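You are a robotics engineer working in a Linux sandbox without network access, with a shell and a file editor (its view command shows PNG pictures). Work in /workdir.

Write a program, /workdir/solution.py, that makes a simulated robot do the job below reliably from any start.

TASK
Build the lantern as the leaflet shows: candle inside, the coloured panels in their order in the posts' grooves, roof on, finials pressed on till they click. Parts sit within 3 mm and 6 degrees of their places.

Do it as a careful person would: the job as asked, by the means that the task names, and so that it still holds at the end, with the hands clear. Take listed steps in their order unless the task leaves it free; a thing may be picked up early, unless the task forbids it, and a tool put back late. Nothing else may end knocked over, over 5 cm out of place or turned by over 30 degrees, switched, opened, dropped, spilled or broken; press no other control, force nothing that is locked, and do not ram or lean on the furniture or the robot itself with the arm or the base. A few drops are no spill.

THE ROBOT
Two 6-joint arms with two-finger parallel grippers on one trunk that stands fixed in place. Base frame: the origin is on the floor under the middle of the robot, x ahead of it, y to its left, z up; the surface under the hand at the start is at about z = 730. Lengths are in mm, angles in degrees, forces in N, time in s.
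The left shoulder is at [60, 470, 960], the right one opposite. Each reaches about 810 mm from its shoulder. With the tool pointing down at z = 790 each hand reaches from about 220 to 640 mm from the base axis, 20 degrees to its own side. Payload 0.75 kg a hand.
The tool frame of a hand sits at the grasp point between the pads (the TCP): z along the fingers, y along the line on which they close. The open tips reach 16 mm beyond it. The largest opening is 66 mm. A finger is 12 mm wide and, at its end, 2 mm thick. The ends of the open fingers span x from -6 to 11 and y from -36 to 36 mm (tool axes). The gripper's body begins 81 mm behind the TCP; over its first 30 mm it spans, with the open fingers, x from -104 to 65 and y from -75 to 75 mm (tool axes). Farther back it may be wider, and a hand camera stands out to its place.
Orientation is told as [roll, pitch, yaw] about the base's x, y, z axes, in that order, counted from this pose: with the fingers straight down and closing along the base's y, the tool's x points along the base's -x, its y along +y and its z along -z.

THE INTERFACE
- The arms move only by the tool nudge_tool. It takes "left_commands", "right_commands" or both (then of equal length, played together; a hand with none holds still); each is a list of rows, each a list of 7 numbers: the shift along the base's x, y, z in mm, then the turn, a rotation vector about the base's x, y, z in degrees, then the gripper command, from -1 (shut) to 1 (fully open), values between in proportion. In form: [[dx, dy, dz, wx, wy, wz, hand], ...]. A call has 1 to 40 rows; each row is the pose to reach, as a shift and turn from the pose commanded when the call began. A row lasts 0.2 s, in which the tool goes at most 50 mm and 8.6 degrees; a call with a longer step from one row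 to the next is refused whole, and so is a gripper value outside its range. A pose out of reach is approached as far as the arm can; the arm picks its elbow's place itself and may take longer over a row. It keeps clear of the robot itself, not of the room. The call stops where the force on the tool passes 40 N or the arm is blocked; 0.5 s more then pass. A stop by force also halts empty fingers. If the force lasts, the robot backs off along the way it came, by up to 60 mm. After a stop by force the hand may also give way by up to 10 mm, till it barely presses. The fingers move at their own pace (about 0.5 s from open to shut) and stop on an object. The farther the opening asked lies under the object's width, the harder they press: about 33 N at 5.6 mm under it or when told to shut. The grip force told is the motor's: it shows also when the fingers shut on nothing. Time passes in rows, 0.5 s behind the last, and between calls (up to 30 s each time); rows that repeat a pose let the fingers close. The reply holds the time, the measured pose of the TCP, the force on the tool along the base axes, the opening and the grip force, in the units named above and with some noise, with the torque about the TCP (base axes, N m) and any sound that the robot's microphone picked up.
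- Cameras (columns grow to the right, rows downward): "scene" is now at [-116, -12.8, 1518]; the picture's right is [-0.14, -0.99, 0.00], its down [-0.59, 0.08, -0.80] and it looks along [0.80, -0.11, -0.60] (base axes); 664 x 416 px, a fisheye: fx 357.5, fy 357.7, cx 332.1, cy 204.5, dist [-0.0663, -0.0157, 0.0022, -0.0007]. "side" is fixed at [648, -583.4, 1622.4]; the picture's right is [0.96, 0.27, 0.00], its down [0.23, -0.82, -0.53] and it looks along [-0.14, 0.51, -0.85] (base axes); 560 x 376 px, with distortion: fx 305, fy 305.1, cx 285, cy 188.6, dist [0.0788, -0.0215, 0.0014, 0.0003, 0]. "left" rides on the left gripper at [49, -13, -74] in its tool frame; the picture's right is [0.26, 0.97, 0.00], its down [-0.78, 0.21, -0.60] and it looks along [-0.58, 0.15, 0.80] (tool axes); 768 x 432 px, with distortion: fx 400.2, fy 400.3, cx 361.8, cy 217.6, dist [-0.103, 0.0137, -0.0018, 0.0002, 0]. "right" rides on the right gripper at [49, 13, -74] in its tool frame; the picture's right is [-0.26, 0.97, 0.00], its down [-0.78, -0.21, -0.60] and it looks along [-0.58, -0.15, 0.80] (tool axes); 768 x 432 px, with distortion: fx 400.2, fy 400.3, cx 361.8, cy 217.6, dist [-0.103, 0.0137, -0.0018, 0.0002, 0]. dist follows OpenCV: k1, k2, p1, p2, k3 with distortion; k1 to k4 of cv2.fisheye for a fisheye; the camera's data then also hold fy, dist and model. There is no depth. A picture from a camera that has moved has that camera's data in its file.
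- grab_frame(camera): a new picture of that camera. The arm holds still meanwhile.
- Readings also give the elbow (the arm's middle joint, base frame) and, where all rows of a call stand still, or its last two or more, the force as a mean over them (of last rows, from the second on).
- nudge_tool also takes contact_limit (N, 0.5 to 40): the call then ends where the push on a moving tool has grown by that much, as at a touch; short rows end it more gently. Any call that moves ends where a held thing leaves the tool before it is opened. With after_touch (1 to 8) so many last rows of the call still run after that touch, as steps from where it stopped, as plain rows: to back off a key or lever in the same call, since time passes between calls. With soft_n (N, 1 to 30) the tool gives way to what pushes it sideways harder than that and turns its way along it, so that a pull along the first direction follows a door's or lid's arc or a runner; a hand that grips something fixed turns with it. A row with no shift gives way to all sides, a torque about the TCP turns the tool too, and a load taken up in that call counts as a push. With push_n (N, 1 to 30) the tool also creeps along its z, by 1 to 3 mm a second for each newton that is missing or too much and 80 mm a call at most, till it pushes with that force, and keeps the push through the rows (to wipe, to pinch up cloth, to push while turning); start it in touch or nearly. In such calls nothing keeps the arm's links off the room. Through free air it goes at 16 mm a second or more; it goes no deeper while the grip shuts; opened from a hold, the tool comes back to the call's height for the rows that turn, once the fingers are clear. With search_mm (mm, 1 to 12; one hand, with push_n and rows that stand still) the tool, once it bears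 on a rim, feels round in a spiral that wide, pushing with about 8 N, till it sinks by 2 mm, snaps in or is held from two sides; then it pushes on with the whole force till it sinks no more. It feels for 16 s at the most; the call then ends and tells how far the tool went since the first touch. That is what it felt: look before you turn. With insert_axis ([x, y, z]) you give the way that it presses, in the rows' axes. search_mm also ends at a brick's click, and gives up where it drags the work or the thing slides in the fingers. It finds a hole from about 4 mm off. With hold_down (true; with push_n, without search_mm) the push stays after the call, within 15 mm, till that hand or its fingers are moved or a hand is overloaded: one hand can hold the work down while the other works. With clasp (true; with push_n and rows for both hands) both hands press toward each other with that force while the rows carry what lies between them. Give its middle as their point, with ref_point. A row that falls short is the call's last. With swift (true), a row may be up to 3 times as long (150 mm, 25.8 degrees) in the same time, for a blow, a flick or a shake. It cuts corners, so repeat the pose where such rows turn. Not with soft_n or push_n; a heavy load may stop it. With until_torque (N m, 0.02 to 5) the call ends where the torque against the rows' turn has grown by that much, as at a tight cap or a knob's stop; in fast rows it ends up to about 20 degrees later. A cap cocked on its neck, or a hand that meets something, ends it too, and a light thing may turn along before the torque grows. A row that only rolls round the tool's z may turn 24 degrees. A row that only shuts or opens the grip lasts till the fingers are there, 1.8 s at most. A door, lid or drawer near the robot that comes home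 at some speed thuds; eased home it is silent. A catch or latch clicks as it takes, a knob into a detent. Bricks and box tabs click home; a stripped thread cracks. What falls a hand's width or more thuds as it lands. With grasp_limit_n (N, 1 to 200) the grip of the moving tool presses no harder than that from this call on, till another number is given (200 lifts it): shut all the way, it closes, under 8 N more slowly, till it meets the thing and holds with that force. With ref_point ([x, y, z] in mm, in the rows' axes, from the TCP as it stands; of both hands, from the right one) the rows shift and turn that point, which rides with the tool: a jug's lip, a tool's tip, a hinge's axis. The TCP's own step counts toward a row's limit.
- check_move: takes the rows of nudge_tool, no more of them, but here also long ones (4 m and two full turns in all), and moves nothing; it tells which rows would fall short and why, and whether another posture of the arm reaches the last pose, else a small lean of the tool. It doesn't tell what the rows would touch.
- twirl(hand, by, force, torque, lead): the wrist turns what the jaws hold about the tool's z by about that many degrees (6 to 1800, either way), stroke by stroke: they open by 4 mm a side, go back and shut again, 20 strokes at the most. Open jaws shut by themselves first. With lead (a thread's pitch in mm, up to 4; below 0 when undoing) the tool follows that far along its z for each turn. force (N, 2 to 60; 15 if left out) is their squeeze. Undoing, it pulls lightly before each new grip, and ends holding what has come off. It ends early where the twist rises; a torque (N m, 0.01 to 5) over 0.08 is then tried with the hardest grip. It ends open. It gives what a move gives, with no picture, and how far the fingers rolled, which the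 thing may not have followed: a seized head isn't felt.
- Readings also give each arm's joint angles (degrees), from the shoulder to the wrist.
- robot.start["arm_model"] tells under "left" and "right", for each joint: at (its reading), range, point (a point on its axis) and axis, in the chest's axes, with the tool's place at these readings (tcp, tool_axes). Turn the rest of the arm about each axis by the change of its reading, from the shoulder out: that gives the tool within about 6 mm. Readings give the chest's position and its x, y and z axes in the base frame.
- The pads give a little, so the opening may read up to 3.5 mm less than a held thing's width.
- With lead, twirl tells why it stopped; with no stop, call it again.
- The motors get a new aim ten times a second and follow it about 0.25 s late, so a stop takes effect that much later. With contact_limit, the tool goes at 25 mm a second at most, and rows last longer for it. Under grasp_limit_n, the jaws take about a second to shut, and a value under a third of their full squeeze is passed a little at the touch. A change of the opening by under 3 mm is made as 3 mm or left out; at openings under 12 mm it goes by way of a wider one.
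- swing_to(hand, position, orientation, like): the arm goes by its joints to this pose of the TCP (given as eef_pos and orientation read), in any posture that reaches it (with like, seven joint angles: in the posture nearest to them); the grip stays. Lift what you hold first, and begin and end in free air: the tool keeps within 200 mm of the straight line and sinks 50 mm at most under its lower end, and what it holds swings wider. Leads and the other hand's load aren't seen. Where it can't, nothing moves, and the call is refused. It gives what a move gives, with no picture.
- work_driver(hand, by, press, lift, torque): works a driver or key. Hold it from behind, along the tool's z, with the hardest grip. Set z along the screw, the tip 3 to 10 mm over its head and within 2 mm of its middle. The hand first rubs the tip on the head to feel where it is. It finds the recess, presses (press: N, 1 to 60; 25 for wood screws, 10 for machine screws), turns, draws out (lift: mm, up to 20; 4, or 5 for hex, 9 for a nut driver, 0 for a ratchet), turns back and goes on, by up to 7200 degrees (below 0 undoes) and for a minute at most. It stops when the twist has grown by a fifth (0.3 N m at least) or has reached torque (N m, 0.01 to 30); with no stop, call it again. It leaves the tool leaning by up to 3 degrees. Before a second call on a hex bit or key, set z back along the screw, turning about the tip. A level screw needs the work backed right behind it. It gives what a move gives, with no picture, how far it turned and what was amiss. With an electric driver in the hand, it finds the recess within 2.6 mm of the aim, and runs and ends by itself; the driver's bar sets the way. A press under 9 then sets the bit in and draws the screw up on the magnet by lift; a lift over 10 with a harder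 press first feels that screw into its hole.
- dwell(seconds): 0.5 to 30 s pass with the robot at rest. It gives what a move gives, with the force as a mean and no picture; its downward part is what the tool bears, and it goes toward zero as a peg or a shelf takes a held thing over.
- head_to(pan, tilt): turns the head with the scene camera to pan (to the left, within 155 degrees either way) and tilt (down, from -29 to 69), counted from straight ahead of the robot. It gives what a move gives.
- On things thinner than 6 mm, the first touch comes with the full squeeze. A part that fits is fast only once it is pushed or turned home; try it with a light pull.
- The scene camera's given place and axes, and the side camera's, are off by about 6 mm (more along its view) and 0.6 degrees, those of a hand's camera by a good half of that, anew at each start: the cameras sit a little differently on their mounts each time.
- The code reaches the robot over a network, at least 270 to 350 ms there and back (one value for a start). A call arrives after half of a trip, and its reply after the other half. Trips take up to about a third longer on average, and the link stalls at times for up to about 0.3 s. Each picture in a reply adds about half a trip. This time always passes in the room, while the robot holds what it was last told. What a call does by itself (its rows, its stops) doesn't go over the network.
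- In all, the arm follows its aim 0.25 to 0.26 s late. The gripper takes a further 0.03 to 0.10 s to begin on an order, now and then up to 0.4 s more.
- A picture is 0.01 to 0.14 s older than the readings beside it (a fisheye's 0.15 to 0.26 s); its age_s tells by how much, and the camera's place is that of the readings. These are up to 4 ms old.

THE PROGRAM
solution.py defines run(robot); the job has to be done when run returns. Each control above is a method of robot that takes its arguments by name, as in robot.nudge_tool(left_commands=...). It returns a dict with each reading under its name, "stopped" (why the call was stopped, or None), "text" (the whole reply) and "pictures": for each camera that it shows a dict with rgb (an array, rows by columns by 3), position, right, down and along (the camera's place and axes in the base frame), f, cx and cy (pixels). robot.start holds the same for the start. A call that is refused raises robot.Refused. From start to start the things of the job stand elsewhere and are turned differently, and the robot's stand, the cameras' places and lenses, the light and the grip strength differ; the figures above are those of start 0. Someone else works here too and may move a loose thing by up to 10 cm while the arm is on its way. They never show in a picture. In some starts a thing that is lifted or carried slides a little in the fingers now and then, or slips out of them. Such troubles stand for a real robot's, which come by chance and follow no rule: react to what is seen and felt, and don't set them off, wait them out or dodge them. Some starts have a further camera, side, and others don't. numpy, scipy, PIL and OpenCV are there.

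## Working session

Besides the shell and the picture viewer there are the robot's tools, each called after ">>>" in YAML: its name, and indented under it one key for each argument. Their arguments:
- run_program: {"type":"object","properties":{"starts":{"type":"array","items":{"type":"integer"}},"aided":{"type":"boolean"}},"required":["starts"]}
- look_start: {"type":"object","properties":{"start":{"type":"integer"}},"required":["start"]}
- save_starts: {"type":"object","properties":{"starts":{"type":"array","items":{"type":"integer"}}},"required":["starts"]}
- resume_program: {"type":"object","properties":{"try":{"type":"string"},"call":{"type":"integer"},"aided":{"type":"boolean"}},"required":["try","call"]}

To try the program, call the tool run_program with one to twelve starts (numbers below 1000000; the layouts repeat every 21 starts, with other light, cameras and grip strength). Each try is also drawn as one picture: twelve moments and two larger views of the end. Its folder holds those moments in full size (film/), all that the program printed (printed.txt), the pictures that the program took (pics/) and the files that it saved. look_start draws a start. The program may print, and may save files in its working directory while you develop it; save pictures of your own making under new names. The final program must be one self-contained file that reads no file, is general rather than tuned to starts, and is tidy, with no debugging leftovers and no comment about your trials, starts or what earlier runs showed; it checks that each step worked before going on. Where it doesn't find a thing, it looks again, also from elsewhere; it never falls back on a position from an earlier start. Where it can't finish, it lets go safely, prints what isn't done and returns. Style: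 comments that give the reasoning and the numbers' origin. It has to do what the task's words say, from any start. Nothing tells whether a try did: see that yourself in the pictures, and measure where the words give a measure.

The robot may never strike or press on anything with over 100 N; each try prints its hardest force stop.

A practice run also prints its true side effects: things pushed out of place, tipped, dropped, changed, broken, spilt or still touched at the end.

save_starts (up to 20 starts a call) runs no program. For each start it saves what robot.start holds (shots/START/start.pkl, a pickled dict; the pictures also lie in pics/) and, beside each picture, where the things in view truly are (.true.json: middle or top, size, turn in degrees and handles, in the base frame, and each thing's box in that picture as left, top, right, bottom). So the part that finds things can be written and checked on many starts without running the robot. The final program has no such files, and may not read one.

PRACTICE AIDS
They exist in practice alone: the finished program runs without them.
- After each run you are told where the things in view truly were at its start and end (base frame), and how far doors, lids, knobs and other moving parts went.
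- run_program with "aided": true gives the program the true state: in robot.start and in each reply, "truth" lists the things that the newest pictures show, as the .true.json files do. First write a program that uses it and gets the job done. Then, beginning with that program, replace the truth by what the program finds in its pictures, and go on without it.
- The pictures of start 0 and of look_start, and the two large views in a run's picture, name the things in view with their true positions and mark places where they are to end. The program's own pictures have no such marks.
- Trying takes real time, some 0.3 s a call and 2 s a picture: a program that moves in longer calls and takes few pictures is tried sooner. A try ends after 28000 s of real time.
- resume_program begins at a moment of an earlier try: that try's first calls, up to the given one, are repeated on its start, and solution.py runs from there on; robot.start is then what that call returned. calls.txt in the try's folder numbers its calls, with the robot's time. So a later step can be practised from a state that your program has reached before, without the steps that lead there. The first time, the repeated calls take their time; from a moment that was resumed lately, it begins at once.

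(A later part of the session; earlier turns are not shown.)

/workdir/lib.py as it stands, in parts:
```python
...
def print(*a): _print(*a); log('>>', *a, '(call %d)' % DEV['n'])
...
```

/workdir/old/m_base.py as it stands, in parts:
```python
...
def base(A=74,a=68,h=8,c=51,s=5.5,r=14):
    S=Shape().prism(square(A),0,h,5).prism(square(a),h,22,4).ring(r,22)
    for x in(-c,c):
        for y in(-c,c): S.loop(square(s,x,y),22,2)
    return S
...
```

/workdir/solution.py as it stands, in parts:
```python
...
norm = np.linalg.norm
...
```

View /workdir/v/a.png

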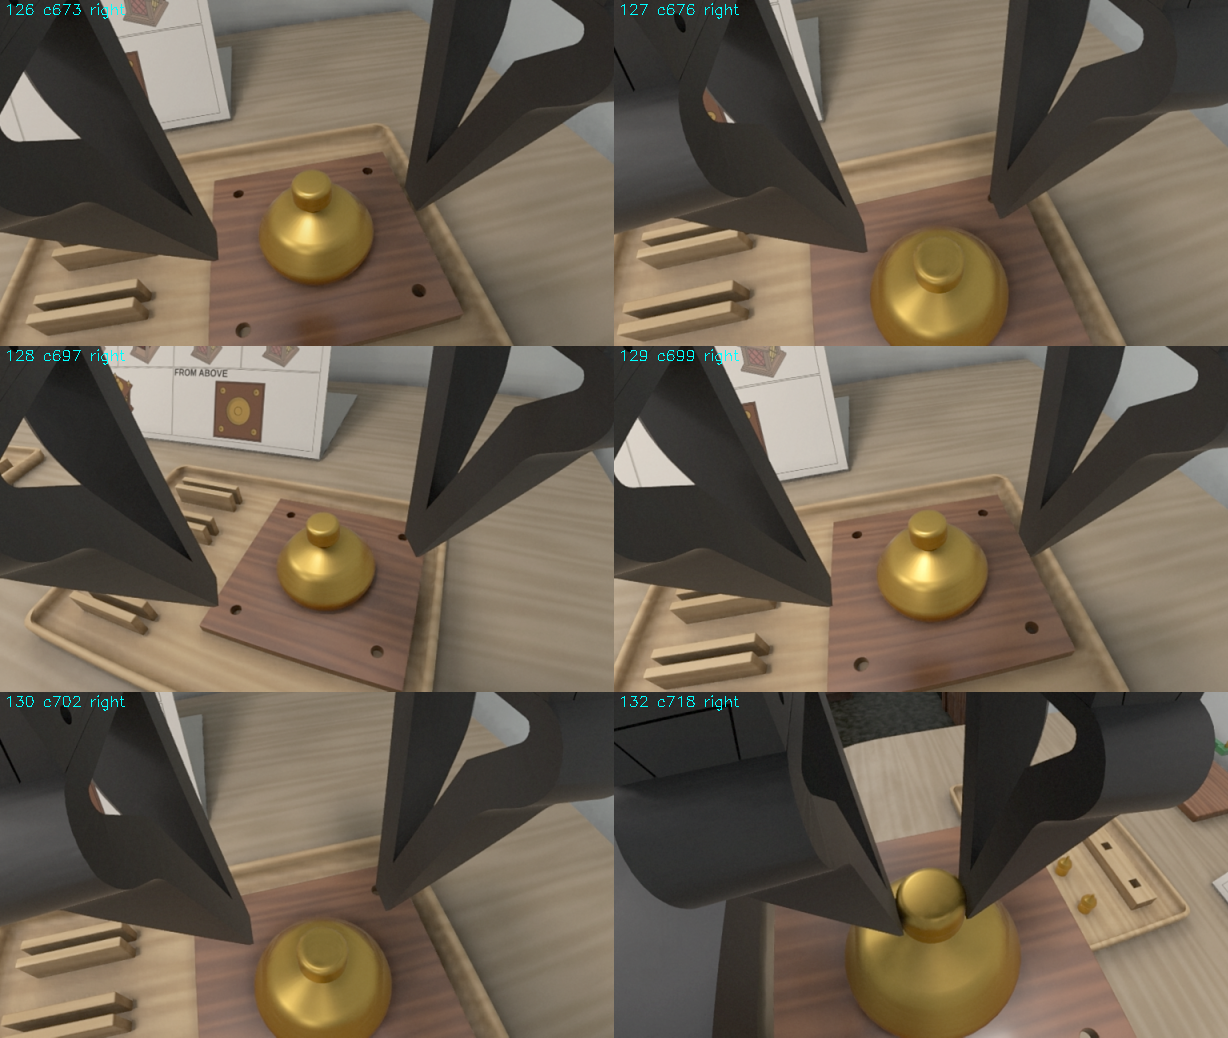

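```bash
cd /workdir && python3 - <<'E'
import numpy as np
# true end places from the run's reply: base(x,y,turn); holder; candle; posts; red,yellow,green,blue; roof; finials
D={
245:((321,-14,-91),(321,-14),(321,-14),[(273,38,-91),(370,-65,89),(270,-63,-2),(373,35,179)],[(271,-13,-91),(320,-64,178),(372,-15,-92),(323,37,178)],(321,-14,-2),[(273,37),(270,-63),(369,-65)]),
246:((310,-3,-91),(310,-3),(310,-3),[(261,48,-90),(359,-54,88),(259,-52,-1),(361,46,179)],[(260,-3,-91),(309,-54,179),(361,-4,-91),(311,46,179)],(311,-3,-2),[(261,48),(361,46),(259,-53),(359,-54)]),
247:((319,-11,-91),(319,-11),(320,-12),[(270,40,-91),(368,-62,88),(268,-60,-1),(370,38,179)],[(268,-10,-91),(318,-61,179),(370,-12,-91),(321,39,178)],(319,-11,-1),[(370,38),(270,40),(268,-60),(368,-62)]),
248:((320,-12,-91),(319,-12),(319,-12),[(271,39,-92),(369,-63,88),(269,-61,-1),(371,37,179)],[(269,-10,-91),(320,-62,179),(371,-13,-91),(321,39,-1)],(319,-12,-1),[(271,39),(371,37),(269,-61),(369,-63)]),
249:((320,-13,-91),(320,-13),(321,-14),[(271,38,-92),(369,-65,89),(269,-62,-1),(372,35,179)],[(270,-13,-92),(318,-64,179),(371,-14,-92),(321,37,-1)],(320,-14,-1),[(372,35),(271,38),(269,-62),(369,-65)]),
250:((320,-7,-90),(320,-7),(321,-8),[(271,43,-90),(371,-57,90),(270,-57,0),(371,43,180)],[(270,-7,-90),(320,-56,180),(371,-7,-90),(320,44,0)],(320,-7,0),[(271,43),(371,43),(270,-57),(371,-57)]),
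251:((315,-4,-180),(315,-5),(315,-5),[(264,45,-91),(365,-54,90),(265,-54,0),(364,46,179)],[(264,-4,-90),(315,-55,180),(365,-3,-90),(314,47,-179)],(315,-4,0),[(264,45),(364,46),(265,-54),(365,-54)]),
252:((311,-7,-89),(311,-7),(310,-6),[(260,43,-89),(362,-57,91),(261,-57,1),(361,44,-179)],[(261,-7,-89),(311,-57,180),(362,-6,-90),(311,44,-179)],(312,-7,1),[(361,44),(260,43),(261,-57),(362,-57)]),
253:((313,-17,-91),(314,-17),(315,-18),[(264,34,-90),(363,-68,88),(263,-66,-1),(364,33,179)],[(264,-17,-91),(313,-67,179),(364,-18,-91),(314,34,0)],(313,-18,-1),[(264,34),(263,-66),(363,-68)]),
254:((322,-8,-91),(322,-7),(322,-7),[(273,44,-91),(371,-59,88),(271,-56,-2),(373,42,179)],[(272,-6,-92),(321,-58,179),(373,-8,-91),(324,42,179)],(321,-7,-1),[(273,44),(373,41),(271,-56),(371,-58)]),
255:((308,0,-89),(308,0),(308,0),[(257,49,-90),(359,-50,91),(258,-51,1),(357,51,-179)],[(258,-1,-89),(309,-51,-179),(359,1,-89),(307,50,1)],(308,0,1),[(357,51),(257,49),(258,-51),(359,-50)]),
256:((313,-9,-89),(313,-10),(313,-9),[(263,41,-90),(364,-58,90),(264,-60,1),(363,42,-179)],[(264,-9,-89),(314,-59,-179),(364,-8,-90),(313,42,180)],(314,-9,1),[(363,42),(263,41),(264,-60),(364,-58)]),
}
q=lambda a:(a+45)%90-45
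for s,(b,h,c,P,G,r,F) in D.items():
    t=np.radians(q(b[2])); R=np.array([[np.cos(t),np.sin(t)],[-np.sin(t),np.cos(t)]])
    L=lambda p:R@(np.array(p[:2])-b[:2])
    e=[np.linalg.norm(L(p)) for p in (h,c,r)]+[np.linalg.norm(abs(L(p))-50) for p in P+F]
    e+=[np.linalg.norm(L(p)-w) for p,w in zip(G,[(-50,0),(0,-50),(50,0),(0,50)])]
    print(s,'worst mm %.1f'%max(e),'worst deg',max(abs(q(p[2]-b[2])) for p in P+G+[r]))
E
sed -n 1996,2006p solution.py; cmp solution.py runs/057_start256/solution.py && echo same
```

```text
245 worst mm 1.6 worst deg 1
246 worst mm 1.0 worst deg 1
247 worst mm 1.4 worst deg 1
248 worst mm 1.5 worst deg 1
249 worst mm 1.6 worst deg 1
250 worst mm 1.4 worst deg 0
251 worst mm 1.4 worst deg 1
252 worst mm 1.4 worst deg 1
253 worst mm 2.2 worst deg 1
254 worst mm 1.4 worst deg 1
255 worst mm 1.0 worst deg 1
256 worst mm 1.3 worst deg 1
        """Leave nothing in the hands and the hands clear, and tell what is not done."""
        release = self.fitting.put_back if self.fitting and self.fitting.held() else self.empty_hands
        for step in [release] + [functools.partial(self.rig.rest, arm) for arm in self.rig.arms]:
            try:
                step()
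            except (Trouble, self.rig.robot.Refused) as trouble:
                print("Trouble:", trouble)
        undone = [f"a {seat.name} is not in place" for seat in self.seats if not seat.part]
        undone += ["not all finials have clicked"] * (self.rig.clicks < 4)
        print("Not done: " + "; ".join(undone) if undone else "The lantern is built.")

same
```

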